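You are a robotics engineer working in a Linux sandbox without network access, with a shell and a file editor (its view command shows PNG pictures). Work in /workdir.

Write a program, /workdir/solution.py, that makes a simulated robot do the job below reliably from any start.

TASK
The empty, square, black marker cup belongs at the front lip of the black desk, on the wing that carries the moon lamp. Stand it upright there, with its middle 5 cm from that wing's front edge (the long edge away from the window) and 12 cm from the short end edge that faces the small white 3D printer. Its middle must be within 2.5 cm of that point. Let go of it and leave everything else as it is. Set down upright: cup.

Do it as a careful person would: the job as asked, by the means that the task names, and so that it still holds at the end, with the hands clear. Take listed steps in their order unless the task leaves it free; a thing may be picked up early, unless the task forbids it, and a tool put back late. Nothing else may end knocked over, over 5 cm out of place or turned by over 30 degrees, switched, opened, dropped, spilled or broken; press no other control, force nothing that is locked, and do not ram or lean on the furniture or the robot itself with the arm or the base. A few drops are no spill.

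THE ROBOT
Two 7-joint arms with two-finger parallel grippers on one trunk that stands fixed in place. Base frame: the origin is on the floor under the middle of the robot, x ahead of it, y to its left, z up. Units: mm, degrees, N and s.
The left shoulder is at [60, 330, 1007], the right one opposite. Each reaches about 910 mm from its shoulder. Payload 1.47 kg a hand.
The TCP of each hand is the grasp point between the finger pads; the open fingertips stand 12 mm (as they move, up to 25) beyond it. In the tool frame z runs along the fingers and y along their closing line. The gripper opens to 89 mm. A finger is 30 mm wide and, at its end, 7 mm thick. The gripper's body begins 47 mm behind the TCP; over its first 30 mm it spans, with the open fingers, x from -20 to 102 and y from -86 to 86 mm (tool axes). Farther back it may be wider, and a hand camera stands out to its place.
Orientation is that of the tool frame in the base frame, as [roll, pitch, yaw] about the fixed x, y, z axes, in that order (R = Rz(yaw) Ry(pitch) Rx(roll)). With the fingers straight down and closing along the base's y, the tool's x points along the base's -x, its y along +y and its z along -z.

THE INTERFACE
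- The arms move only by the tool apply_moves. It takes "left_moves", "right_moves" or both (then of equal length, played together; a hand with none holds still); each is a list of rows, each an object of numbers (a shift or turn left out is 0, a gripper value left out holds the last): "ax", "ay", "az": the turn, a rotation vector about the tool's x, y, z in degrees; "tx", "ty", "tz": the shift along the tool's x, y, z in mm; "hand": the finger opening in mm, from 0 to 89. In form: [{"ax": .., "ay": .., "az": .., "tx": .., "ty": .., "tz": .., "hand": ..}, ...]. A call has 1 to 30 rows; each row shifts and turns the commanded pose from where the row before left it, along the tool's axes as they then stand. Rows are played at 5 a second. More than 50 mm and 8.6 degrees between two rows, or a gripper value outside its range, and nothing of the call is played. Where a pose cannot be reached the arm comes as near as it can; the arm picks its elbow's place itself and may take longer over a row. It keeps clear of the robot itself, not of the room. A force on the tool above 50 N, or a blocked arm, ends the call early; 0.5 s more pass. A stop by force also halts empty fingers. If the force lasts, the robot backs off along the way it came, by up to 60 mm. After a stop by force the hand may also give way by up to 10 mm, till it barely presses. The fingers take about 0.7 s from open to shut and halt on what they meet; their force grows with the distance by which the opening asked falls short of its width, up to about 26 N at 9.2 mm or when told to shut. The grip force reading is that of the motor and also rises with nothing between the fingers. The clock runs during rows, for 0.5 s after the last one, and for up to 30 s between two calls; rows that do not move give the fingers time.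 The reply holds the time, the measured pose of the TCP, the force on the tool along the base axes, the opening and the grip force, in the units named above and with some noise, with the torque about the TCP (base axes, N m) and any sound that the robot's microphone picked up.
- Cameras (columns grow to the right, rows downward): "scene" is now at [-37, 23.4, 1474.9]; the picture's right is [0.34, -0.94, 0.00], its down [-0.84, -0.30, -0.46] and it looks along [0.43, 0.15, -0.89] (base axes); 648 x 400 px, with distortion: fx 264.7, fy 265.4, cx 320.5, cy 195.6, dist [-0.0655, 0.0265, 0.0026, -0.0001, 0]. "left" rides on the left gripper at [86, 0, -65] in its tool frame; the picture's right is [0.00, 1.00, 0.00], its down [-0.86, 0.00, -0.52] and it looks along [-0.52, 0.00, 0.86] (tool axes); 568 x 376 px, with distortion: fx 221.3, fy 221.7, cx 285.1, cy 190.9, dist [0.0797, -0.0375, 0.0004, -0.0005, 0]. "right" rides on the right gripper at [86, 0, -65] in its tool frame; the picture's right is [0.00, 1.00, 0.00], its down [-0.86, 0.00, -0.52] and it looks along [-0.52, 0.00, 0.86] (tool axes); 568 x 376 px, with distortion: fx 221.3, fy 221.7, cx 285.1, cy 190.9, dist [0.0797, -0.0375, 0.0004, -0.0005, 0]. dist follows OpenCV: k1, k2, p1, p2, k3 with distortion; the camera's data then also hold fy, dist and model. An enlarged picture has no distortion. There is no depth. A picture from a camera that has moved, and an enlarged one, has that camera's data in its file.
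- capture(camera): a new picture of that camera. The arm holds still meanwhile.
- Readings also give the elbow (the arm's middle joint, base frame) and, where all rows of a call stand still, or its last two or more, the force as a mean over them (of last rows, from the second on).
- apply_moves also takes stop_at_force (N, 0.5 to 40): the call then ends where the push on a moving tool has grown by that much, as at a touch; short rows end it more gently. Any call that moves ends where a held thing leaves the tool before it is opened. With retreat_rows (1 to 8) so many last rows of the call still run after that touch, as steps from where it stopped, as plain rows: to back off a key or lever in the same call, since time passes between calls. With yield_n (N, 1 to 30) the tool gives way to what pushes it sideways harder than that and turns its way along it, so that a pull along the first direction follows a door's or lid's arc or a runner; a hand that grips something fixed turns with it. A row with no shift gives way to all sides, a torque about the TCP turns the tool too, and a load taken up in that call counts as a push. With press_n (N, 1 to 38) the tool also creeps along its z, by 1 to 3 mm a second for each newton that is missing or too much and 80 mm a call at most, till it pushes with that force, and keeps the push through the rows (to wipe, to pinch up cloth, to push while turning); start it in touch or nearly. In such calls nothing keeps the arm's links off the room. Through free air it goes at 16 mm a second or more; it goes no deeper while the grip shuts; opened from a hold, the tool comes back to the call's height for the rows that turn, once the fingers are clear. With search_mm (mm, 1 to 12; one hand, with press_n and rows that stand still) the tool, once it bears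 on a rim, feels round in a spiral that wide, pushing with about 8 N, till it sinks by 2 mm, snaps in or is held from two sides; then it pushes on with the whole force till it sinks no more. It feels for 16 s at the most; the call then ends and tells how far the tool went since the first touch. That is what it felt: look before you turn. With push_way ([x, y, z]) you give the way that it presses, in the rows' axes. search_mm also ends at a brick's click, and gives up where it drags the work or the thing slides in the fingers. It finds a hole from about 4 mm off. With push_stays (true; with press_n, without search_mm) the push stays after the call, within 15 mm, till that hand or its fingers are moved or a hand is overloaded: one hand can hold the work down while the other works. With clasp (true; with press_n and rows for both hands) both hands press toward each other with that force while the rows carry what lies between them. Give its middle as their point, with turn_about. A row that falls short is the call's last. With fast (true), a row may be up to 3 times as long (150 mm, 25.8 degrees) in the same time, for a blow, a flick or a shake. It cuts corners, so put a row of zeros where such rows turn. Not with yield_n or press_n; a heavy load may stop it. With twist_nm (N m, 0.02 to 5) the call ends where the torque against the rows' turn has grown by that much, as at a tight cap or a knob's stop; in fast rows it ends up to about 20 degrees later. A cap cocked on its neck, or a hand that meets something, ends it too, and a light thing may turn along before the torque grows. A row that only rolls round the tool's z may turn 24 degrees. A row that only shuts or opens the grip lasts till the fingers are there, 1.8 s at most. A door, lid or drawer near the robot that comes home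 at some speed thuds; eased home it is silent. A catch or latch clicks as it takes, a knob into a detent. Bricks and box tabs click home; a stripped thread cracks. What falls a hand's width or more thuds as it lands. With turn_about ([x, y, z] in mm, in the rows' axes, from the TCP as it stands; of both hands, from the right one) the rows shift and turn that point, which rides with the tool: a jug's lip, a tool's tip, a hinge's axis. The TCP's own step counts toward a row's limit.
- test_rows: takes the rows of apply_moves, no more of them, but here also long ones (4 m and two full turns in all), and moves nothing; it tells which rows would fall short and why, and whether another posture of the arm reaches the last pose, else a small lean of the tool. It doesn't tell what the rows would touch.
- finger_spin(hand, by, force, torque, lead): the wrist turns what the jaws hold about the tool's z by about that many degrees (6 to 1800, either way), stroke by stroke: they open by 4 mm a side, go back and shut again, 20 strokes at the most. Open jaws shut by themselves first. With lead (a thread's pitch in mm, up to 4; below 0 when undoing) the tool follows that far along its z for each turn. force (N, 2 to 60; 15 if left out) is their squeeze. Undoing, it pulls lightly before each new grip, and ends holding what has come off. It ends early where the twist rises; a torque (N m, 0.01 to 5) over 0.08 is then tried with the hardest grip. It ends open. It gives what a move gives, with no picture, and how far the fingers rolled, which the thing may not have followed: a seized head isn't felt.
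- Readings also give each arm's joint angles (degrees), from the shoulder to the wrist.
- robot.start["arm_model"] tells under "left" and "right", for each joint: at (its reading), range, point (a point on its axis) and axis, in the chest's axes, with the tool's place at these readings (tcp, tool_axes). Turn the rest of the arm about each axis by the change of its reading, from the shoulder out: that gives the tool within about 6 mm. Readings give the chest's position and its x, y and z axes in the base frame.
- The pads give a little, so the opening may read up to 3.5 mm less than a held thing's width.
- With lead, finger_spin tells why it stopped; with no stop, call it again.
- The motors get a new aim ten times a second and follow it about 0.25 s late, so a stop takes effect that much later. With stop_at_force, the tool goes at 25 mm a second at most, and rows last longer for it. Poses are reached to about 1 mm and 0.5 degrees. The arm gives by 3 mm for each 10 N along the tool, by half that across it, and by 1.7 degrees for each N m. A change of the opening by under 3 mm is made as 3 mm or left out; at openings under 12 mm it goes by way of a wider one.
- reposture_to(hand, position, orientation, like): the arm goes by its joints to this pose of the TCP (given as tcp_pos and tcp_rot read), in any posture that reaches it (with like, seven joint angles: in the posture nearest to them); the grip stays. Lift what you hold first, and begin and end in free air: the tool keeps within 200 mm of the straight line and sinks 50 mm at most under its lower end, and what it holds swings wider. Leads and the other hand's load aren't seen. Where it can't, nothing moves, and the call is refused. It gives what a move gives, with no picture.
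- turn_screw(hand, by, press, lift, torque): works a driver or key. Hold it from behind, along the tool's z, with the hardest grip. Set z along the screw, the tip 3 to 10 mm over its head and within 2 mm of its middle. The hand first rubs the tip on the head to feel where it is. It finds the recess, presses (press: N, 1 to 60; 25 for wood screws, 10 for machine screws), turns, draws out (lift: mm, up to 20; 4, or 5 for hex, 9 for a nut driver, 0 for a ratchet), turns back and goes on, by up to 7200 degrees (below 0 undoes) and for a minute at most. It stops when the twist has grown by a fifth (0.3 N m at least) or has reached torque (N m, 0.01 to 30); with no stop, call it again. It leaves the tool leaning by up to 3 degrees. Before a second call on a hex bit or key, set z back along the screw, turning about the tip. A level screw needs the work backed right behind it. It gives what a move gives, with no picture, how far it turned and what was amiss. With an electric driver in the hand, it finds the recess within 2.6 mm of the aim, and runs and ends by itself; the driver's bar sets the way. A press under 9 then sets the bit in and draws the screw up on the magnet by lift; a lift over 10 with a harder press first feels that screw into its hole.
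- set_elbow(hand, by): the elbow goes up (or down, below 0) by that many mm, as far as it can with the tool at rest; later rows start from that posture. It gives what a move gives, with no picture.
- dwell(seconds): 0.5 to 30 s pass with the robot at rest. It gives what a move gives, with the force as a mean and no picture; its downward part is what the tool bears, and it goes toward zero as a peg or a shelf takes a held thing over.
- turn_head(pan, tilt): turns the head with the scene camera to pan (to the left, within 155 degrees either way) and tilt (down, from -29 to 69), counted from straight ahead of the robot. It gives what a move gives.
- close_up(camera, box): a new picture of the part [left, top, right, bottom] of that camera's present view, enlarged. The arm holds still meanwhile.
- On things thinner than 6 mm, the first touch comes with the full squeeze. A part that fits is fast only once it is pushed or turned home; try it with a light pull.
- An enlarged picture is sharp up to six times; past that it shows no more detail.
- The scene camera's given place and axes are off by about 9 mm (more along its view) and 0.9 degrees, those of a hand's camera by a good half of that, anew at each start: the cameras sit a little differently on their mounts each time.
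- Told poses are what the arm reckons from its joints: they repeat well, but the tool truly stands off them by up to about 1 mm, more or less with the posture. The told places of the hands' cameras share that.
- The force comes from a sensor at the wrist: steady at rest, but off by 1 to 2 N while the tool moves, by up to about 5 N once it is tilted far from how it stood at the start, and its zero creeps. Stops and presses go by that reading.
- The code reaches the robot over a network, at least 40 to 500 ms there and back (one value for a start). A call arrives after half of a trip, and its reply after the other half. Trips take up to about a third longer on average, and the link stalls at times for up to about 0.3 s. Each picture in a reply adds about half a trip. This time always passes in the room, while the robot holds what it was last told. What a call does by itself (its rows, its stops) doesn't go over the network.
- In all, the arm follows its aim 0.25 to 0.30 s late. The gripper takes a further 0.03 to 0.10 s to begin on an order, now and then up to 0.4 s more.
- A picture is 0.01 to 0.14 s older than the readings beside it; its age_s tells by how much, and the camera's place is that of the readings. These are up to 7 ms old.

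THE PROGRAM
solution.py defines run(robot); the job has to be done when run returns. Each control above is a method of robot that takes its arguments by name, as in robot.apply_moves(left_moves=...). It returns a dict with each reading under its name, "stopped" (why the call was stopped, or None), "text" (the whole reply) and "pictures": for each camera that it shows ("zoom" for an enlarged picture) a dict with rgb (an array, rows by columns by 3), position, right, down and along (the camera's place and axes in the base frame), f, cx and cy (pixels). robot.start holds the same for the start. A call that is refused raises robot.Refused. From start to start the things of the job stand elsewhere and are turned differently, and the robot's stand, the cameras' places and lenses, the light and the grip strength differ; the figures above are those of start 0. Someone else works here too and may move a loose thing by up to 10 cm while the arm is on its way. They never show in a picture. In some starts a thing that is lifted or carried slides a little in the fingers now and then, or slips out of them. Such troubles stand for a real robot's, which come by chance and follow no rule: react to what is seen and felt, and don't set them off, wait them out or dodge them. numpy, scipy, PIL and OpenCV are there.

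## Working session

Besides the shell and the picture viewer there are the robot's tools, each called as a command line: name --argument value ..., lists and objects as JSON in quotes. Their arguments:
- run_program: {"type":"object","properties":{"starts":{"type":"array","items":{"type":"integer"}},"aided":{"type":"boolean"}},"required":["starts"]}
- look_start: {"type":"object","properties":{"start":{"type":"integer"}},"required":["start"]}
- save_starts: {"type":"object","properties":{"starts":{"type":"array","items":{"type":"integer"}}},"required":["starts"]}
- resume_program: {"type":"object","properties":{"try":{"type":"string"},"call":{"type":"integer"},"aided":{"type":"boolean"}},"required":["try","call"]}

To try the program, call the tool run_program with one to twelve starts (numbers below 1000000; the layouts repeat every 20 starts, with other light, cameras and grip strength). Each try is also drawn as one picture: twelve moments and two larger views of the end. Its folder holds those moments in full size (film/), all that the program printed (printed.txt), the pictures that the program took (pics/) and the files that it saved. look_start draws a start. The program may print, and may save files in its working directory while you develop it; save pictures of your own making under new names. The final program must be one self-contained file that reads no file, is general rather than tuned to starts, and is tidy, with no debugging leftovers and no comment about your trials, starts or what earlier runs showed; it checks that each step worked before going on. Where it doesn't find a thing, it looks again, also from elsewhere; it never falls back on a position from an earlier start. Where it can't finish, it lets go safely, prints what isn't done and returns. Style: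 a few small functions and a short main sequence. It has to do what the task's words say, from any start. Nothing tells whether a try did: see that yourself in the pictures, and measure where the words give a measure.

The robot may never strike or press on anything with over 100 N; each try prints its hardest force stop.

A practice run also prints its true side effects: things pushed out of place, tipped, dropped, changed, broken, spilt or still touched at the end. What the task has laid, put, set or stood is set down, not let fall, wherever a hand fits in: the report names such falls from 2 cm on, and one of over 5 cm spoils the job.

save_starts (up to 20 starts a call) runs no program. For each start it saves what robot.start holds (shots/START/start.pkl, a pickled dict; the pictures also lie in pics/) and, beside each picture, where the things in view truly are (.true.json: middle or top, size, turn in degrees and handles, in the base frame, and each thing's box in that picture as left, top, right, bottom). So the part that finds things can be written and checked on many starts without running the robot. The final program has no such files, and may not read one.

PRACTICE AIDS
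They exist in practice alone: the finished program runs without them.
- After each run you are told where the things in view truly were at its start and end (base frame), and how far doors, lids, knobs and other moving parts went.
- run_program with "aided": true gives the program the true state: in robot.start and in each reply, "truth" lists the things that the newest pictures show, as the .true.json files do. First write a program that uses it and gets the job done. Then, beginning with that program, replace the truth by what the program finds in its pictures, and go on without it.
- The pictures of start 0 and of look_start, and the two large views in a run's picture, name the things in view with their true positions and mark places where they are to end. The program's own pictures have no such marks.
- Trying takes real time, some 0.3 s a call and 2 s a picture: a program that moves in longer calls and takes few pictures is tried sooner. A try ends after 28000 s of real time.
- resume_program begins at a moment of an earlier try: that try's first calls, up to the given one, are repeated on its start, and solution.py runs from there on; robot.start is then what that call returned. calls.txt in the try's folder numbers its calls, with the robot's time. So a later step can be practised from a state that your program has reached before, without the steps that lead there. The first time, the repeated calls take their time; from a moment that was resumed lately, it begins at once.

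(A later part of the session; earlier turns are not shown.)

View /workdir/runs/018_start131/film.png

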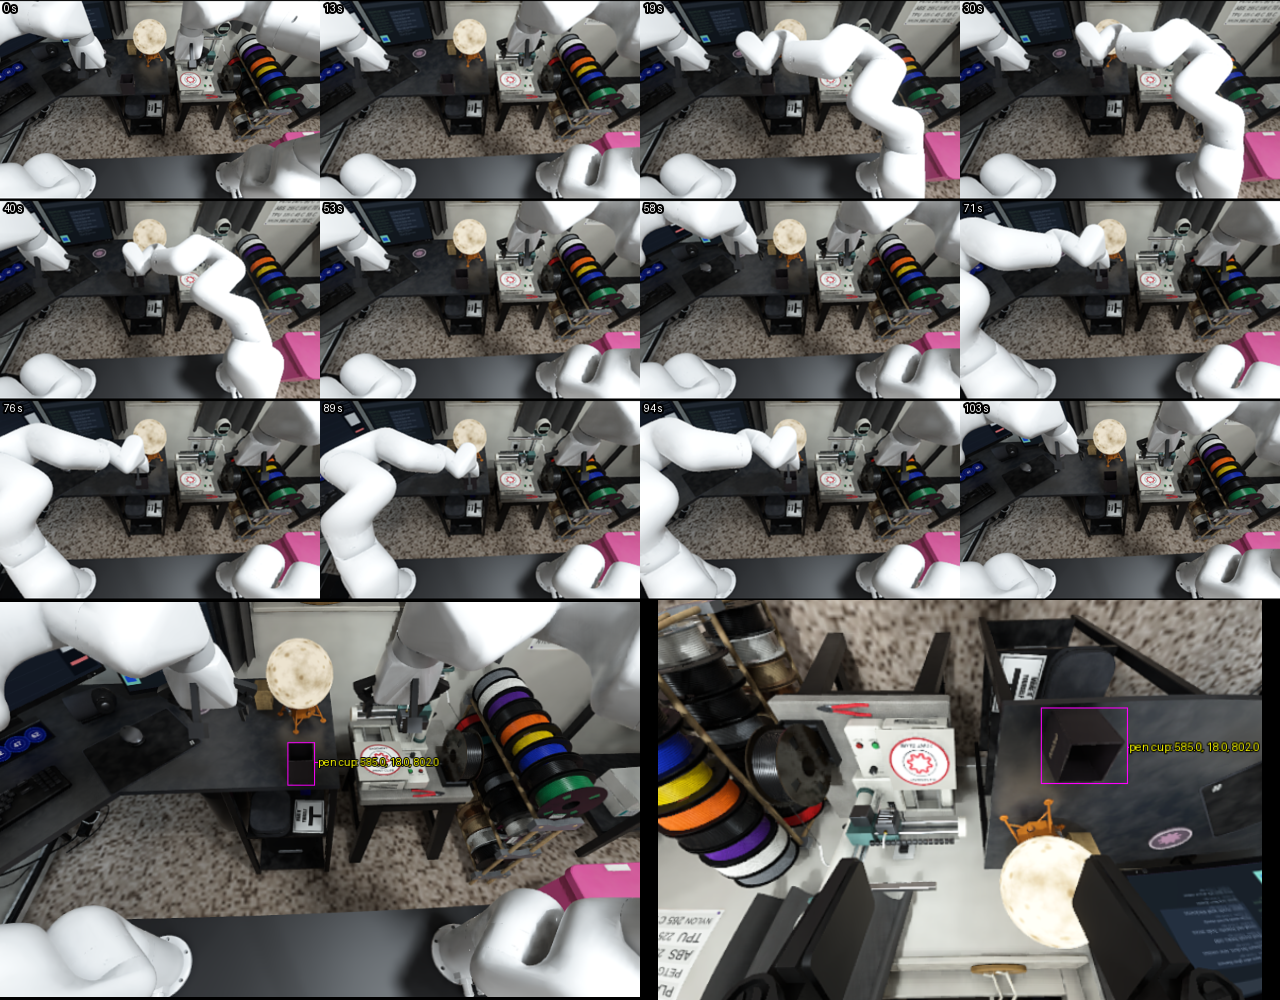

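```bash
cd /workdir && for s in 131 135; do echo == $s; awk '{printf "%s:%s:%s ", $1,$2,substr($4,1,4)}' runs/018_start$s/calls.txt; echo; done; ls runs/018_start131/pics/*.png | xargs -n1 basename | tr '\n' ' '
```

```text
== 131
1:1.2:appl 2:2.4:appl 3:3.7:appl 4:5.0:appl 5:6.0:dwel 6:6.1:capt 7:7.7:dwel 8:7.7:capt 9:13.2:appl 10:15.0:appl 11:15.1:test 12:18.8:appl 13:19.8:dwel 14:19.9:capt 15:22.8:appl 16:23.9:dwel 17:24.0:capt 18:27.4:appl 19:27.5:test 20:28.9:appl 21:29.9:dwel 22:30.0:capt 23:33.5:appl 24:34.6:dwel 25:34.6:capt 26:40.1:appl 27:41.5:appl 28:42.9:appl 29:43.8:appl 30:45.8:appl 31:46.9:appl 32:48.3:appl 33:50.1:appl 34:52.7:appl 35:55.1:appl 36:56.2:dwel 37:56.2:capt 38:58.0:dwel 39:58.1:capt 40:65.1:appl 41:66.7:appl 42:66.9:test 43:70.6:appl 44:71.7:dwel 45:71.8:capt 46:74.8:appl 47:75.8:dwel 48:75.9:capt 49:81.3:appl 50:84.1:appl 51:85.4:appl 52:86.2:appl 53:89.1:appl 54:91.2:appl 55:92.6:appl 56:94.4:appl 57:96.4:appl 58:98.8:appl 59:99.9:dwel 60:100.0:capt 61:102.5:dwel 62:102.5:capt 
== 135
1:1.9:appl 2:4.0:appl 3:5.5:appl 4:6.9:appl 5:8.2:dwel 6:8.5:capt 7:10.4:dwel 8:10.6:capt 9:16.2:appl 10:18.1:appl 11:18.5:test 12:22.6:appl 13:23.9:dwel 14:24.2:capt 15:27.2:appl 16:28.5:dwel 17:28.8:capt 18:34.1:appl 19:36.2:appl 20:37.7:appl 21:40.7:appl 22:42.0:appl 23:43.6:appl 24:45.7:appl 25:48.8:appl 26:50.6:appl 27:52.0:dwel 28:52.2:capt 29:54.3:dwel 30:54.6:capt 31:61.5:appl 32:63.4:appl 33:63.8:test 34:66.3:appl 35:67.7:dwel 36:68.0:capt 37:71.6:appl 38:72.9:dwel 39:73.2:capt 40:79.0:appl 41:80.8:appl 42:82.3:appl 43:83.7:appl 44:90.6:appl 45:91.9:appl 46:93.5:appl 47:95.5:appl 48:98.1:appl 49:99.9:appl 50:101.2:dwel 51:101.5:capt 52:104.3:dwel 53:104.5:capt 
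000_left.png 000_right.png 000_scene.png 007_left.png 009_right.png 017_right.png 021_right.png 027_right.png 030_right.png 045_left.png 048_right.png 056_left.png 060_left.png 076_left.png 078_right.png 
```

run_program --starts '[148,168,188,141,142,143,147,149,151,152,157,159]'

```text
start 148: the program ran to its end; ended at 60 s after 33 calls; force stops 0; side effects: none; picture: runs/019_start148/film.png
truly, at the start (base frame, mm): pen cup middle [803.0, 49.0, 802.0], turned 96.0 degrees; desk right wing top [850.0, 80.0, 750.0], turned 0.0 degrees
truly, at the end (base frame, mm): pen cup middle [737.0, -30.0, 802.0], turned 89.0 degrees; desk right wing top [850.0, 80.0, 750.0], turned 0.0 degrees
truly, parts that move: moon lamp power button slides from 0 (shut) to 2 (open) mm: -0 at the start, -0 to -0 on the way, -0 at the end; small printer bed slides from -10 (shut) to 120 (open) mm: -0 at the start, -0 to -0 on the way, -0 at the end; small printer print head slides from -135 (shut) to 5 (open) mm: 0 at the start, 0 to 0 on the way, 0 at the end
Done: the cup stands upright, 0 mm from its place.

start 168: the program ran to its end; ended at 136 s after 79 calls; force stops 0; side effects: none; picture: runs/019_start168/film.png
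truly, at the start (base frame, mm): pen cup middle [803.0, 49.0, 802.0], turned 96.0 degrees; desk right wing top [850.0, 80.0, 750.0], turned 0.0 degrees
truly, at the end (base frame, mm): pen cup middle [737.0, -26.0, 802.0], turned 89.0 degrees; desk right wing top [850.0, 80.0, 750.0], turned 0.0 degrees
truly, parts that move: moon lamp power button slides from 0 (shut) to 2 (open) mm: -0 at the start, -0 to -0 on the way, -0 at the end; small printer bed slides from -10 (shut) to 120 (open) mm: -0 at the start, -0 to -0 on the way, -0 at the end; small printer print head slides from -135 (shut) to 5 (open) mm: 0 at the start, 0 to 0 on the way, 0 at the end
Done: the cup stands upright, 1 mm from its place.

start 188: the program ran to its end; ended at 62 s after 42 calls; force stops 0; side effects: none; picture: runs/019_start188/film.png
truly, at the start (base frame, mm): pen cup middle [803.0, 49.0, 802.0], turned 96.0 degrees; desk right wing top [850.0, 80.0, 750.0], turned 0.0 degrees
truly, at the end (base frame, mm): pen cup middle [742.0, -31.0, 802.0], turned 90.0 degrees; desk right wing top [850.0, 80.0, 750.0], turned 0.0 degrees
truly, parts that move: moon lamp power button slides from 0 (shut) to 2 (open) mm: -0 at the start, -0 to -0 on the way, -0 at the end; small printer bed slides from -10 (shut) to 120 (open) mm: -0 at the start, -0 to -0 on the way, -0 at the end; small printer print head slides from -135 (shut) to 5 (open) mm: 0 at the start, 0 to 0 on the way, 0 at the end; small printer arm slides from -112 (shut) to 80 (open) mm: -0.3 at the start, -0.3 to -0.3 on the way, -0.3 at the end
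Done: the cup stands upright, 4 mm from its place.

start 141: the program ran to its end; ended at 102 s after 56 calls; force stops 0; side effects: none; picture: runs/019_start141/film.png
truly, at the start (base frame, mm): pen cup middle [585.0, 155.0, 802.0], turned -74.0 degrees; desk right wing top [650.0, 130.0, 750.0], turned 0.0 degrees; moon lamp power button middle [851.0, -12.0, 806.0], slid to -0.0 (shut 0.0, open 2.0); small printer print head middle [760.0, -355.0, 778.0], slid to 0.0 (shut -135.0, open 5.0)
truly, at the end (base frame, mm): pen cup middle [538.0, 22.0, 802.0], turned -90.0 degrees; desk right wing top [650.0, 130.0, 750.0], turned 0.0 degrees
truly, parts that move: moon lamp power button slides from 0 (shut) to 2 (open) mm: -0 at the start, -0 to -0 on the way, -0 at the end; small printer print head slides from -135 (shut) to 5 (open) mm: 0 at the start, 0 to 0 on the way, 0 at the end; small printer bed slides from -10 (shut) to 120 (open) mm: -0 at the start, -0 to -0 on the way, -0 at the end
Done: the cup stands upright, 4 mm from its place.

start 142: the program ran to its end; ended at 79 s after 39 calls; force stops 0; side effects: none; picture: runs/019_start142/film.png
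truly, at the start (base frame, mm): pen cup middle [655.0, -51.0, 802.0], turned -23.0 degrees; desk right wing top [700.0, 30.0, 750.0], turned 0.0 degrees
truly, at the end (base frame, mm): pen cup middle [590.0, -77.0, 802.0], turned 0.0 degrees; desk right wing top [700.0, 30.0, 750.0], turned 0.0 degrees
truly, parts that move: moon lamp power button slides from 0 (shut) to 2 (open) mm: -0 at the start, -0 to -0 on the way, -0 at the end; upright monitor power button slides from 0 (shut) to 2 (open) mm: -0 at the start, -0 to -0 on the way, -0 at the end; small printer bed slides from -10 (shut) to 120 (open) mm: -0 at the start, -0 to -0 on the way, -0 at the end; small printer print head slides from -135 (shut) to 5 (open) mm: 0 at the start, 0 to 0 on the way, 0 at the end
Done: the cup stands upright, 4 mm from its place.

start 143: the program ran to its end; ended at 54 s after 31 calls; force stops 0; side effects: none; picture: runs/019_start143/film.png
truly, at the start (base frame, mm): pen cup middle [536.0, 108.0, 802.0], turned -67.0 degrees; desk right wing top [650.0, 130.0, 750.0], turned 0.0 degrees; moon lamp power button middle [819.0, -12.0, 806.0], slid to -0.0 (shut 0.0, open 2.0); moon lamp middle [866.0, 15.0, 893.0], turned -60.0 degrees
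truly, at the end (base frame, mm): pen cup middle [537.0, 22.0, 802.0], turned -90.0 degrees; desk right wing top [650.0, 130.0, 750.0], turned 0.0 degrees
truly, parts that move: moon lamp power button slides from 0 (shut) to 2 (open) mm: -0 at the start, -0 to -0 on the way, -0 at the end; small printer bed slides from -10 (shut) to 120 (open) mm: -0 at the start, -0 to -0 on the way, -0 at the end; small printer print head slides from -135 (shut) to 5 (open) mm: 0 at the start, 0 to 0 on the way, 0 at the end
Done: the cup stands upright, 3 mm from its place.

start 147: the program ran to its end; ended at 159 s after 77 calls; force stops 0; side effects: none; picture: runs/019_start147/film.png
truly, at the start (base frame, mm): pen cup middle [690.0, 122.0, 802.0], turned 8.0 degrees; desk right wing top [650.0, -20.0, 750.0], turned 0.0 degrees
truly, at the end (base frame, mm): pen cup middle [540.0, -129.0, 802.0], turned 0.0 degrees; desk right wing top [650.0, -20.0, 750.0], turned 0.0 degrees
truly, parts that move: moon lamp power button slides from 0 (shut) to 2 (open) mm: -0 at the start, -0 to -0 on the way, -0 at the end; upright monitor power button slides from 0 (shut) to 2 (open) mm: -0 at the start, -0 to -0 on the way, -0 at the end; small printer bed slides from -10 (shut) to 120 (open) mm: -0 at the start, -0 to -0 on the way, -0 at the end; small printer print head slides from -135 (shut) to 5 (open) mm: 0 at the start, 0 to 0 on the way, 0 at the end
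Done: the cup stands upright, 2 mm from its place.

start 149: the program ran to its end; ended at 52 s after 31 calls; force stops 0; side effects: none; picture: runs/019_start149/film.png
truly, at the start (base frame, mm): pen cup middle [525.0, 94.0, 802.0], turned 98.0 degrees; desk right wing top [650.0, 80.0, 750.0], turned 0.0 degrees; moon lamp middle [817.0, -35.0, 893.0], turned -60.0 degrees; moon lamp power button middle [770.0, -62.0, 806.0], slid to -0.0 (shut 0.0, open 2.0); mouse mat middle [682.0, 520.0, 751.0], turned -48.0 degrees
truly, at the end (base frame, mm): pen cup middle [542.0, -34.0, 802.0], turned 90.0 degrees; desk right wing top [650.0, 80.0, 750.0], turned 0.0 degrees; moon lamp middle [817.0, -35.0, 893.0], turned -60.0 degrees
truly, parts that move: moon lamp power button slides from 0 (shut) to 2 (open) mm: -0 at the start, -0 to -0 on the way, -0 at the end; small printer bed slides from -10 (shut) to 120 (open) mm: -0 at the start, -0 to -0 on the way, -0 at the end; small printer print head slides from -135 (shut) to 5 (open) mm: 0 at the start, 0 to 0 on the way, 0 at the end
Done: the cup stands upright, 4 mm from its place.

start 151: the program ran to its end; ended at 52 s after 31 calls; force stops 0; side effects: none; picture: runs/019_start151/film.png
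truly, at the start (base frame, mm): pen cup middle [568.0, 152.0, 802.0], turned 90.0 degrees; desk right wing top [700.0, 130.0, 750.0], turned 0.0 degrees; moon lamp middle [858.0, 15.0, 893.0], turned -60.0 degrees; moon lamp power button middle [811.0, -12.0, 806.0], slid to -0.0 (shut 0.0, open 2.0)
truly, at the end (base frame, mm): pen cup middle [588.0, 13.0, 802.0], turned 89.0 degrees; desk right wing top [700.0, 130.0, 750.0], turned 0.0 degrees
truly, parts that move: moon lamp power button slides from 0 (shut) to 2 (open) mm: -0 at the start, -0 to -0 on the way, -0 at the end; small printer bed slides from -10 (shut) to 120 (open) mm: -0 at the start, -0 to -0 on the way, -0 at the end; small printer print head slides from -135 (shut) to 5 (open) mm: 0 at the start, 0 to 0 on the way, 0 at the end
Done: the cup stands upright, 5 mm from its place.

start 152: the program ran to its end; ended at 64 s after 31 calls; force stops 0; side effects: none; picture: runs/019_start152/film.png
truly, at the start (base frame, mm): pen cup middle [607.0, 201.0, 802.0], turned -95.0 degrees; desk right wing top [650.0, 80.0, 750.0], turned 0.0 degrees; keyboard space key middle [350.0, 869.0, 772.0], slid to -0.0 (shut 0.0, open 2.0); keyboard enter key middle [492.0, 808.0, 772.0], slid to -0.0 (shut 0.0, open 2.0); keyboard middle [422.0, 860.0, 762.0], turned -41.0 degrees; keyboard escape key middle [518.0, 838.0, 772.0], slid to -0.0 (shut 0.0, open 2.0); keyboard shift key middle [283.0, 928.0, 772.0], slid to -0.0 (shut 0.0, open 2.0); small printer print head middle [760.0, -405.0, 778.0], slid to 0.0 (shut -135.0, open 5.0); small printer arm middle [781.0, -410.0, 777.0], slid to -0.3 (shut -112.0, open 80.0); round sign middle [700.0, -335.0, 626.0], turned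 -90.0 degrees; small printer bed middle [704.0, -335.0, 619.0], slid to -0.0 (shut -10.0, open 120.0)
truly, at the end (base frame, mm): pen cup middle [541.0, -28.0, 802.0], turned -90.0 degrees; desk right wing top [650.0, 80.0, 750.0], turned 0.0 degrees
truly, parts that move: keyboard space key slides from 0 (shut) to 2 (open) mm: -0 at the start, -0 to -0 on the way, -0 at the end; keyboard enter key slides from 0 (shut) to 2 (open) mm: -0 at the start, -0 to -0 on the way, -0 at the end; keyboard escape key slides from 0 (shut) to 2 (open) mm: -0 at the start, -0 to -0 on the way, -0 at the end; keyboard shift key slides from 0 (shut) to 2 (open) mm: -0 at the start, -0 to -0 on the way, -0 at the end; small printer print head slides from -135 (shut) to 5 (open) mm: 0 at the start, 0 to 0 on the way, 0 at the end; small printer arm slides from -112 (shut) to 80 (open) mm: -0.3 at the start, -0.3 to -0.3 on the way, -0.3 at the end; small printer bed slides from -10 (shut) to 120 (open) mm: -0 at the start, -0 to -0 on the way, -0 at the end; upright monitor power button slides from 0 (shut) to 2 (open) mm: -0 at the start, -0 to -0 on the way, -0 at the end
Done: the cup stands upright, 1 mm from its place.

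start 157: the program ran to its end; ended at 53 s after 31 calls; force stops 0; side effects: none; picture: runs/019_start157/film.png
truly, at the start (base frame, mm): pen cup middle [653.0, 63.0, 802.0], turned 171.0 degrees; desk right wing top [650.0, 130.0, 750.0], turned 0.0 degrees; mouse mat middle [682.0, 570.0, 751.0], turned -48.0 degrees; small printer print head middle [760.0, -355.0, 778.0], slid to 0.0 (shut -135.0, open 5.0)
truly, at the end (base frame, mm): pen cup middle [543.0, 19.0, 802.0], turned -180.0 degrees; desk right wing top [650.0, 130.0, 750.0], turned 0.0 degrees
truly, parts that move: small printer print head slides from -135 (shut) to 5 (open) mm: 0 at the start, 0 to 0 on the way, 0 at the end; moon lamp power button slides from 0 (shut) to 2 (open) mm: -0 at the start, -0 to -0 on the way, -0 at the end; small printer bed slides from -10 (shut) to 120 (open) mm: -0 at the start, -0 to -0 on the way, -0 at the end; upright monitor power button slides from 0 (shut) to 2 (open) mm: -0 at the start, -0 to -0 on the way, -0 at the end; small printer arm slides from -112 (shut) to 80 (open) mm: -0.3 at the start, -0.3 to -0.3 on the way, -0.3 at the end
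Done: the cup stands upright, 2 mm from its place.

start 159: the program ran to its end; ended at 61 s after 31 calls; force stops 0; side effects: none; picture: runs/019_start159/film.png
truly, at the start (base frame, mm): pen cup middle [617.0, 60.0, 802.0], turned 0.0 degrees; desk right wing top [700.0, 30.0, 750.0], turned 0.0 degrees; moon lamp middle [822.0, -85.0, 893.0], turned -60.0 degrees; small printer print head middle [810.0, -455.0, 778.0], slid to 0.0 (shut -135.0, open 5.0); small printer arm middle [831.0, -460.0, 777.0], slid to -0.3 (shut -112.0, open 80.0); round sign middle [750.0, -385.0, 626.0], turned -90.0 degrees; small printer bed middle [754.0, -385.0, 619.0], slid to -0.0 (shut -10.0, open 120.0)
truly, at the end (base frame, mm): pen cup middle [588.0, -75.0, 802.0], turned 0.0 degrees; desk right wing top [700.0, 30.0, 750.0], turned 0.0 degrees; moon lamp middle [822.0, -85.0, 893.0], turned -60.0 degrees
truly, parts that move: small printer print head slides from -135 (shut) to 5 (open) mm: 0 at the start, 0 to 0 on the way, 0 at the end; small printer arm slides from -112 (shut) to 80 (open) mm: -0.3 at the start, -0.3 to -0.3 on the way, -0.3 at the end; small printer bed slides from -10 (shut) to 120 (open) mm: -0 at the start, -0 to -0 on the way, -0 at the end; moon lamp power button slides from 0 (shut) to 2 (open) mm: -0 at the start, -0 to -0 on the way, -0 at the end
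Done: the cup stands upright, 4 mm from its place.
```

```bash
cd /workdir && for s in 168 141 147 188; do echo == $s; awk '{d=$2-p; p=$2; printf "%s:%s(%.1f) ", $1,substr($4,1,1),d}' runs/019_start$s/calls.txt; echo; done; cat > probe.py <<'E'
def run(robot):
    s=robot.start
    print(s['time'], s.get('stopped'))
    for h in ('left','right'):
        if s[h+'_tcp_pos'][2]<1000: print(h,[s[h+k] for k in ('_tcp_pos','_tcp_rot','_wrist_force','_finger_gap','_finger_force')])
    print([t for t in s.get('truth') or [] if 'cup' in str(t.get('name'))])
E
cp probe.py solution.py
```

```text
== 168
1:a(1.2) 2:a(1.8) 3:a(1.2) 4:a(1.3) 5:d(1.1) 6:c(0.0) 7:d(1.6) 8:c(0.0) 9:a(5.7) 10:a(1.8) 11:t(0.1) 12:t(0.1) 13:t(0.0) 14:a(3.6) 15:d(1.0) 16:c(0.1) 17:a(2.7) 18:d(1.0) 19:c(0.1) 20:a(6.2) 21:a(1.8) 22:a(1.4) 23:a(2.2) 24:a(1.6) 25:a(1.0) 26:a(1.4) 27:a(2.0) 28:a(2.4) 29:a(1.6) 30:d(1.0) 31:c(0.1) 32:d(2.4) 33:c(0.1) 34:a(6.6) 35:a(2.4) 36:t(0.1) 37:a(4.2) 38:d(1.1) 39:c(0.0) 40:a(3.5) 41:d(1.2) 42:c(0.0) 43:a(5.3) 44:a(2.2) 45:a(1.3) 46:a(0.8) 47:a(1.3) 48:a(2.1) 49:a(1.4) 50:a(1.8) 51:a(2.6) 52:a(2.3) 53:d(1.1) 54:c(0.1) 55:d(2.6) 56:c(0.1) 57:a(5.5) 58:a(1.8) 59:t(0.1) 60:a(3.7) 61:d(1.1) 62:c(0.0) 63:a(4.4) 64:d(1.0) 65:c(0.1) 66:a(5.5) 67:a(1.6) 68:a(1.5) 69:a(0.7) 70:a(2.7) 71:a(1.7) 72:a(1.4) 73:a(1.8) 74:a(2.6) 75:a(1.8) 76:d(1.0) 77:c(0.1) 78:d(2.4) 79:c(0.1) 
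== 141
1:a(1.1) 2:a(1.8) 3:a(1.3) 4:a(1.5) 5:d(1.1) 6:c(0.2) 7:d(1.7) 8:c(0.1) 9:a(5.6) 10:a(1.9) 11:t(0.2) 12:a(2.5) 13:d(1.1) 14:c(0.2) 15:a(3.0) 16:d(1.1) 17:c(0.1) 18:a(2.9) 19:d(1.1) 20:c(0.1) 21:a(5.5) 22:a(1.7) 23:a(1.4) 24:a(1.5) 25:a(1.1) 26:a(1.4) 27:a(1.9) 28:a(1.7) 29:a(2.5) 30:d(1.2) 31:c(0.1) 32:d(2.5) 33:c(0.2) 34:a(6.9) 35:a(2.5) 36:t(0.3) 37:a(4.5) 38:d(1.1) 39:c(0.1) 40:a(3.4) 41:d(1.1) 42:c(0.1) 43:a(6.4) 44:a(1.5) 45:a(1.5) 46:a(1.0) 47:a(6.1) 48:a(2.0) 49:a(1.4) 50:a(1.9) 51:a(2.3) 52:a(2.5) 53:d(1.2) 54:c(0.1) 55:d(2.6) 56:c(0.1) 
== 147
1:a(1.3) 2:a(1.4) 3:a(1.5) 4:a(1.4) 5:d(1.3) 6:c(0.2) 7:d(1.9) 8:c(0.3) 9:a(5.9) 10:a(1.9) 11:t(0.3) 12:a(3.1) 13:d(1.2) 14:c(0.3) 15:a(3.1) 16:d(1.3) 17:c(0.3) 18:a(5.5) 19:a(1.9) 20:a(1.5) 21:a(5.8) 22:a(2.9) 23:a(1.3) 24:a(1.6) 25:a(2.0) 26:a(2.0) 27:a(1.8) 28:d(1.3) 29:c(0.3) 30:d(2.6) 31:c(0.3) 32:a(6.3) 33:a(1.8) 34:t(0.4) 35:a(3.5) 36:d(1.3) 37:c(0.3) 38:a(3.4) 39:d(1.3) 40:c(0.3) 41:a(5.5) 42:a(1.9) 43:a(1.5) 44:a(1.0) 45:a(3.0) 46:a(1.3) 47:a(1.6) 48:a(2.0) 49:a(2.6) 50:a(1.9) 51:d(1.3) 52:c(0.3) 53:d(2.7) 54:c(0.3) 55:a(7.2) 56:a(2.0) 57:t(0.3) 58:a(3.6) 59:d(1.3) 60:c(0.3) 61:a(4.6) 62:d(1.2) 63:c(0.3) 64:a(7.3) 65:a(1.6) 66:a(1.5) 67:a(1.0) 68:a(7.3) 69:a(2.0) 70:a(1.7) 71:a(2.2) 72:a(3.6) 73:a(1.8) 74:d(1.3) 75:c(0.2) 76:d(2.7) 77:c(0.3) 
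== 188
1:a(1.4) 2:a(1.0) 3:a(1.2) 4:a(1.2) 5:d(1.1) 6:c(0.0) 7:d(1.6) 8:c(0.1) 9:a(5.8) 10:a(1.6) 11:t(0.2) 12:t(0.1) 13:t(0.1) 14:a(3.4) 15:d(1.1) 16:c(0.0) 17:a(3.0) 18:d(1.1) 19:c(0.1) 20:a(3.1) 21:t(0.2) 22:t(0.0) 23:a(1.4) 24:d(1.1) 25:c(0.1) 26:a(3.5) 27:d(1.1) 28:c(0.1) 29:a(6.7) 30:a(1.6) 31:a(2.0) 32:a(1.8) 33:a(1.6) 34:a(1.9) 35:a(1.3) 36:a(2.2) 37:a(2.6) 38:a(1.6) 39:d(1.1) 40:c(0.1) 41:d(2.5) 42:c(0.1) 
```

View /workdir/runs/019_start168/film.png

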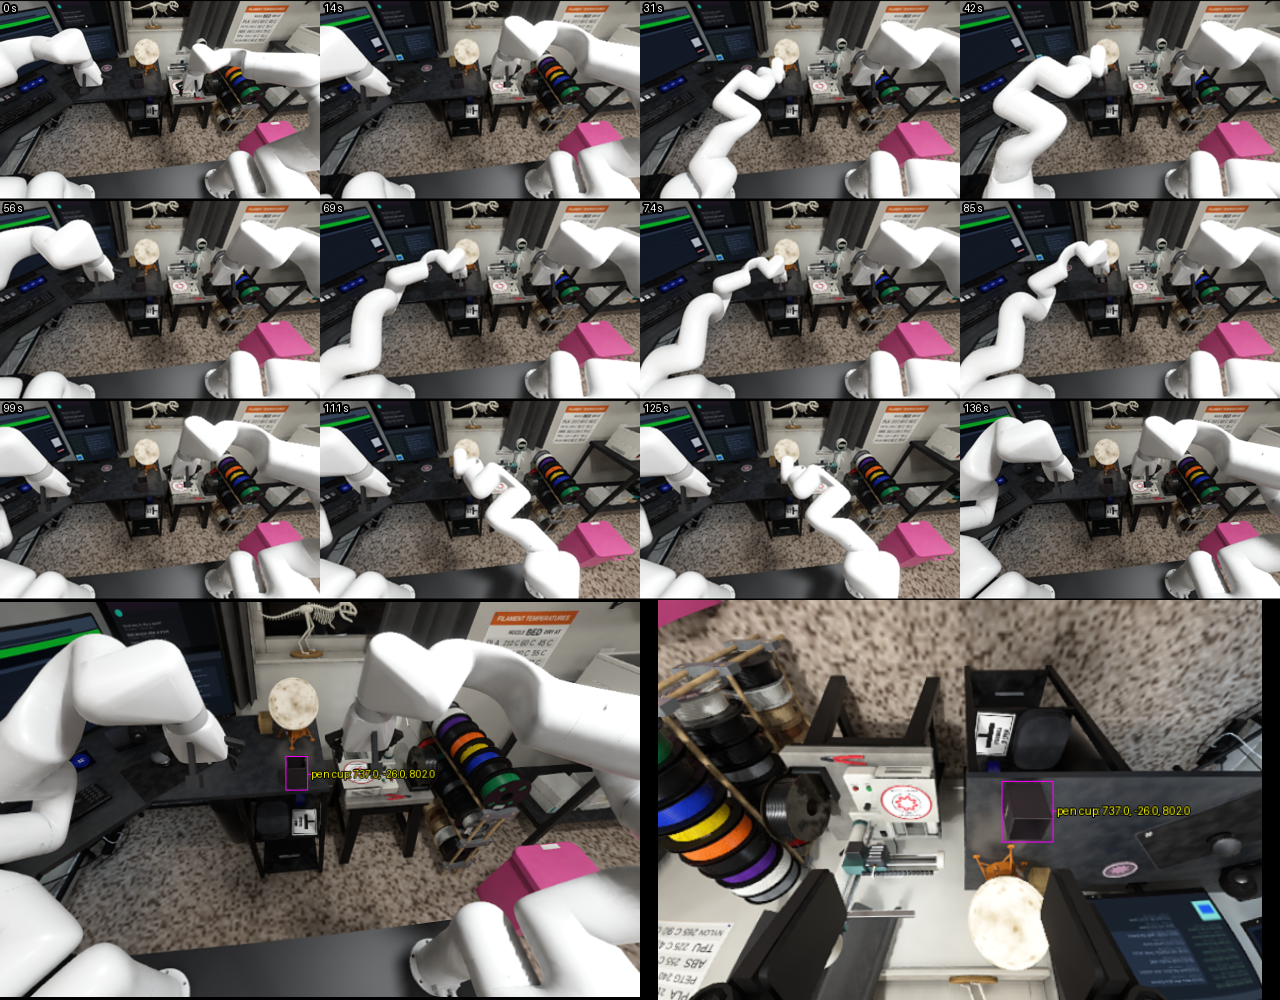

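resume_program --try "019_start168" --call 24 --aided true

```text
start 168: the program ran to its end; ended at 38 s after 0 calls; force stops 0; side effects: pen cup is still touched; picture: runs/020_start168/film.png
truly, at the start (base frame, mm): pen cup middle [803.0, 49.0, 802.0], turned 96.0 degrees; desk right wing top [850.0, 80.0, 750.0], turned 0.0 degrees
truly, at the end (base frame, mm): pen cup middle [759.0, 33.0, 803.0], turned 95.0 degrees; desk right wing top [850.0, 80.0, 750.0], turned 0.0 degrees; moon lamp middle [1035.0, -35.0, 893.0], turned -60.0 degrees; wooden block middle [1120.0, 105.0, 792.0], turned 0.0 degrees; blue file middle [965.0, -40.0, 535.0], turned 0.0 degrees; zip case middle [800.0, 105.0, 431.0], turned 0.0 degrees
truly, parts that move: moon lamp power button slides from 0 (shut) to 2 (open) mm: -0 at the start, -0 to -0 on the way, -0 at the end
37.6 stopped in row 3 (left hand): the force on the tool changed by as much as was asked; the commanded pose now lies on the row's line, as far along as the tool got
left [[750.6, 31.6, 851.4], [179.8, 30.1, -175.3], [0.7, 0.0, 2.8], 74.7, 28.1]
[{'name': 'pen cup', 'centre': [759.0, 33.0, 803.0], 'size': [75.0, 75.0, 105.0], 'yaw': 95.0, 'tilt': 0, 'foot_top_z': [750.0, 855.0]}]
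```

resume_program --try "019_start168" --call 47 --aided true

```text
start 168: the program ran to its end; ended at 80 s after 0 calls; force stops 0; side effects: pen cup is still touched; picture: runs/021_start168/film.png
truly, at the start (base frame, mm): pen cup middle [803.0, 49.0, 802.0], turned 96.0 degrees; desk right wing top [850.0, 80.0, 750.0], turned 0.0 degrees
truly, at the end (base frame, mm): pen cup middle [753.0, 18.0, 820.0], turned 94.0 degrees; desk right wing top [850.0, 80.0, 750.0], turned 0.0 degrees; moon lamp middle [1035.0, -35.0, 893.0], turned -60.0 degrees; blue file middle [965.0, -40.0, 535.0], turned 0.0 degrees; wooden block middle [1120.0, 105.0, 792.0], turned 0.0 degrees; zip case middle [800.0, 105.0, 431.0], turned 0.0 degrees; round sign middle [900.0, -335.0, 626.0], turned -90.0 degrees; small printer bed middle [904.0, -335.0, 619.0], slid to -0.0 (shut -10.0, open 120.0)
truly, parts that move: small printer bed slides from -10 (shut) to 120 (open) mm: -0 at the start, -0 to -0 on the way, -0 at the end
79.6 None
left [[747.5, 17.3, 849.3], [179.8, 19.9, -177.0], [1.3, 0.4, -1.8], 75.1, 28.2]
[{'name': 'pen cup', 'centre': [753.0, 18.0, 820.0], 'size': [75.0, 75.0, 105.0], 'yaw': 94.0, 'tilt': 1, 'foot_top_z': [767.0, 873.0]}]
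```

resume_program --try "019_start141" --call 24 --aided true

```text
start 141: the program ran to its end; ended at 39 s after 0 calls; force stops 0; side effects: pen cup is still touched; picture: runs/022_start141/film.png
truly, at the start (base frame, mm): pen cup middle [585.0, 155.0, 802.0], turned -74.0 degrees; desk right wing top [650.0, 130.0, 750.0], turned 0.0 degrees; moon lamp power button middle [851.0, -12.0, 806.0], slid to -0.0 (shut 0.0, open 2.0); small printer print head middle [760.0, -355.0, 778.0], slid to 0.0 (shut -135.0, open 5.0)
truly, at the end (base frame, mm): pen cup middle [573.0, 154.0, 803.0], turned -75.0 degrees; desk right wing top [650.0, 130.0, 750.0], turned 0.0 degrees; moon lamp middle [898.0, 15.0, 893.0], turned -60.0 degrees; blue file middle [765.0, 10.0, 535.0], turned 0.0 degrees; wooden block middle [983.0, 155.0, 792.0], turned 0.0 degrees; zip case middle [600.0, 155.0, 431.0], turned 0.0 degrees; coaster middle [885.0, 410.0, 754.0], turned 0.0 degrees; mouse mat middle [682.0, 570.0, 751.0], turned -48.0 degrees
truly, parts that move: moon lamp power button slides from 0 (shut) to 2 (open) mm: -0 at the start, -0 to -0 on the way, -0 at the end; small printer print head slides from -135 (shut) to 5 (open) mm: 0 at the start, 0 to 0 on the way, 0 at the end
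38.7 stopped in row 2 (left hand): the force on the tool changed by as much as was asked; the commanded pose now lies on the row's line, as far along as the tool got
left [[566.8, 153.2, 850.2], [-180.0, 20.2, -165.4], [-0.4, -1.0, 2.5], 74.8, 28.0]
[{'name': 'pen cup', 'centre': [573.0, 154.0, 803.0], 'size': [75.0, 75.0, 105.0], 'yaw': -75.0, 'tilt': 0, 'foot_top_z': [750.0, 855.0]}]
```

resume_program --try "019_start147" --call 22 --aided true

```text
start 147: the program ran to its end; ended at 44 s after 0 calls; force stops 0; side effects: pen cup is still touched; picture: runs/023_start147/film.png
truly, at the start (base frame, mm): pen cup middle [690.0, 122.0, 802.0], turned 8.0 degrees; desk right wing top [650.0, -20.0, 750.0], turned 0.0 degrees
truly, at the end (base frame, mm): pen cup middle [560.0, 77.0, 803.0], turned 6.0 degrees; desk right wing top [650.0, -20.0, 750.0], turned 0.0 degrees; mouse mat middle [682.0, 420.0, 751.0], turned -48.0 degrees; coaster middle [885.0, 260.0, 754.0], turned 0.0 degrees; moon lamp middle [935.0, -26.0, 893.0], turned -60.0 degrees; computer mouse middle [720.0, 460.0, 771.0], turned -40.0 degrees; zip case middle [600.0, 5.0, 431.0], turned 0.0 degrees
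44.3 stopped in row 5 (left hand): the force on the tool changed by as much as was asked; the commanded pose now lies on the row's line, as far along as the tool got
left [[554.2, 76.4, 851.1], [-179.9, 20.0, -174.0], [-0.5, -0.4, 3.0], 74.9, 28.0]
[{'name': 'pen cup', 'centre': [560.0, 77.0, 803.0], 'size': [75.0, 75.0, 105.0], 'yaw': 6.0, 'tilt': 0, 'foot_top_z': [750.0, 855.0]}]
```

resume_program --try "019_start147" --call 45 --aided true

```text
start 147: the program ran to its end; ended at 105 s after 0 calls; force stops 0; side effects: none; picture: runs/024_start147/film.png
truly, at the start (base frame, mm): pen cup middle [690.0, 122.0, 802.0], turned 8.0 degrees; desk right wing top [650.0, -20.0, 750.0], turned 0.0 degrees
truly, at the end (base frame, mm): pen cup middle [539.0, -181.0, 802.0], turned 1.0 degrees; desk right wing top [650.0, -20.0, 750.0], turned 0.0 degrees; round sign middle [700.0, -435.0, 626.0], turned -90.0 degrees; small printer bed middle [704.0, -435.0, 619.0], slid to -0.0 (shut -10.0, open 120.0); moon lamp middle [935.0, -26.0, 893.0], turned -60.0 degrees; zip case middle [600.0, 5.0, 431.0], turned 0.0 degrees; small printer print head middle [760.0, -505.0, 778.0], slid to 0.0 (shut -135.0, open 5.0)
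truly, parts that move: small printer bed slides from -10 (shut) to 120 (open) mm: -0 at the start, -0 to -0 on the way, -0 at the end; small printer print head slides from -135 (shut) to 5 (open) mm: 0 at the start, 0 to 0 on the way, 0 at the end
105.1 None
right [[531.3, -129.5, 849.4], [179.9, 19.9, -180.0], [-0.1, 0.5, 0.2], 0.0, 23.0]
[{'name': 'pen cup', 'centre': [539.0, -181.0, 802.0], 'size': [75.0, 75.0, 105.0], 'yaw': 1.0, 'tilt': 0, 'foot_top_z': [750.0, 855.0]}]
```

```bash
cd /workdir && sed -n 44,48p runs/019_start168/calls.txt; sed -n 44,48p runs/021_start168/calls.txt; cat > solution.py <<'E'
def run(robot):
    s=robot.start
    print('\n'.join(l for l in s['text'].split('\n') if not l.startswith(('chest','head','right')))[:1500])
    print([j['range'] for j in s['arm_model']['left']['joints']] if 'arm_model' in s and 'joints' in s['arm_model']['left'] else s.get('arm_model',{}).get('left'))
E
```

```text
44 76.2 s apply_moves
45 77.5 s apply_moves
46 78.3 s apply_moves
47 79.6 s apply_moves
48 81.7 s apply_moves
44 76.2 s apply_moves
45 77.5 s apply_moves
46 78.3 s apply_moves
47 79.6 s apply_moves
```

resume_program --try "019_start168" --call 47 --aided true

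```text
start 168: the program ran to its end; ended at 80 s after 0 calls; force stops 0; side effects: pen cup is still touched; picture: runs/025_start168/film.png
truly, at the start (base frame, mm): pen cup middle [803.0, 49.0, 802.0], turned 96.0 degrees; desk right wing top [850.0, 80.0, 750.0], turned 0.0 degrees
truly, at the end (base frame, mm): pen cup middle [753.0, 18.0, 820.0], turned 94.0 degrees; desk right wing top [850.0, 80.0, 750.0], turned 0.0 degrees; moon lamp middle [1035.0, -35.0, 893.0], turned -60.0 degrees; blue file middle [965.0, -40.0, 535.0], turned 0.0 degrees; wooden block middle [1120.0, 105.0, 792.0], turned 0.0 degrees; zip case middle [800.0, 105.0, 431.0], turned 0.0 degrees; round sign middle [900.0, -335.0, 626.0], turned -90.0 degrees; small printer bed middle [904.0, -335.0, 619.0], slid to -0.0 (shut -10.0, open 120.0)
truly, parts that move: small printer bed slides from -10 (shut) to 120 (open) mm: -0 at the start, -0 to -0 on the way, -0 at the end
time: 79.6
left_tcp_pos: [747.5, 17.3, 849.3]
left_tcp_rot: [179.8, 19.9, -177.0]
left_wrist_force: [1.3, 0.4, -1.8]
left_torque: [-0.05, 0.23, 0.0]
left_finger_gap: 75.1
left_finger_force: 28.2
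left_joint angles: [175.4, -85.0, -87.6, 57.6, -103.7, 83.8, -123.5]
left_elbow: [355.1, 301.0, 1035.1]
left hand out of reach, approached as far as the arm can: row 2 (row 2: joint 1 at its end (1 is at the shoulder); short by 3.0 mm and 0.0 degrees)
left joints allow a turn about the tool's z of: [50.0, -290.0]
{'at': [69.73, -20.71, -47.95, 115.69, -15.53, 78.9, -153.26], 'range': [[-175.0, 175.0], [-116.0, 118.0], [-175.0, 175.0], [-3.0, 181.0], [-175.0, 175.0], [-95.0, 178.0], [-175.0, 175.0]], 'point': [[60.0, 330.0, 0.0], [60.0, 330.0, 0.0], [24.1, 427.2, 274.1], [72.1, 409.9, 286.5], [394.4, 270.7, 294.0], [394.4, 270.7, 294.0], [462.3, 236.5, 197.1]], 'axis': [[0.0, 0.0, -1.0], [0.9381, 0.3464, 0.0], [0.1225, -0.3318, -0.9354], [0.3877, 0.8836, -0.2626], [-0.8764, 0.4416, 0.192], [0.45, 0.893, 0.0001], [-0.0005, 0.0002, 1.0]], 'slides': [False, False, False, False, False, False, False], 'tcp': [462.4, 236.4, 47.3], 'tool_axes': [[-1.0, 0.0, -0.0005], [0.0, 1.0, -0.0002], [0.0005, -0.0002, -1.0]]}
```

```bash
cd /workdir && cp main.py solution.py && md5sum solution.py
```

```text
7dd55d54401c0f9f0e1600176cc4c41a  solution.py
```

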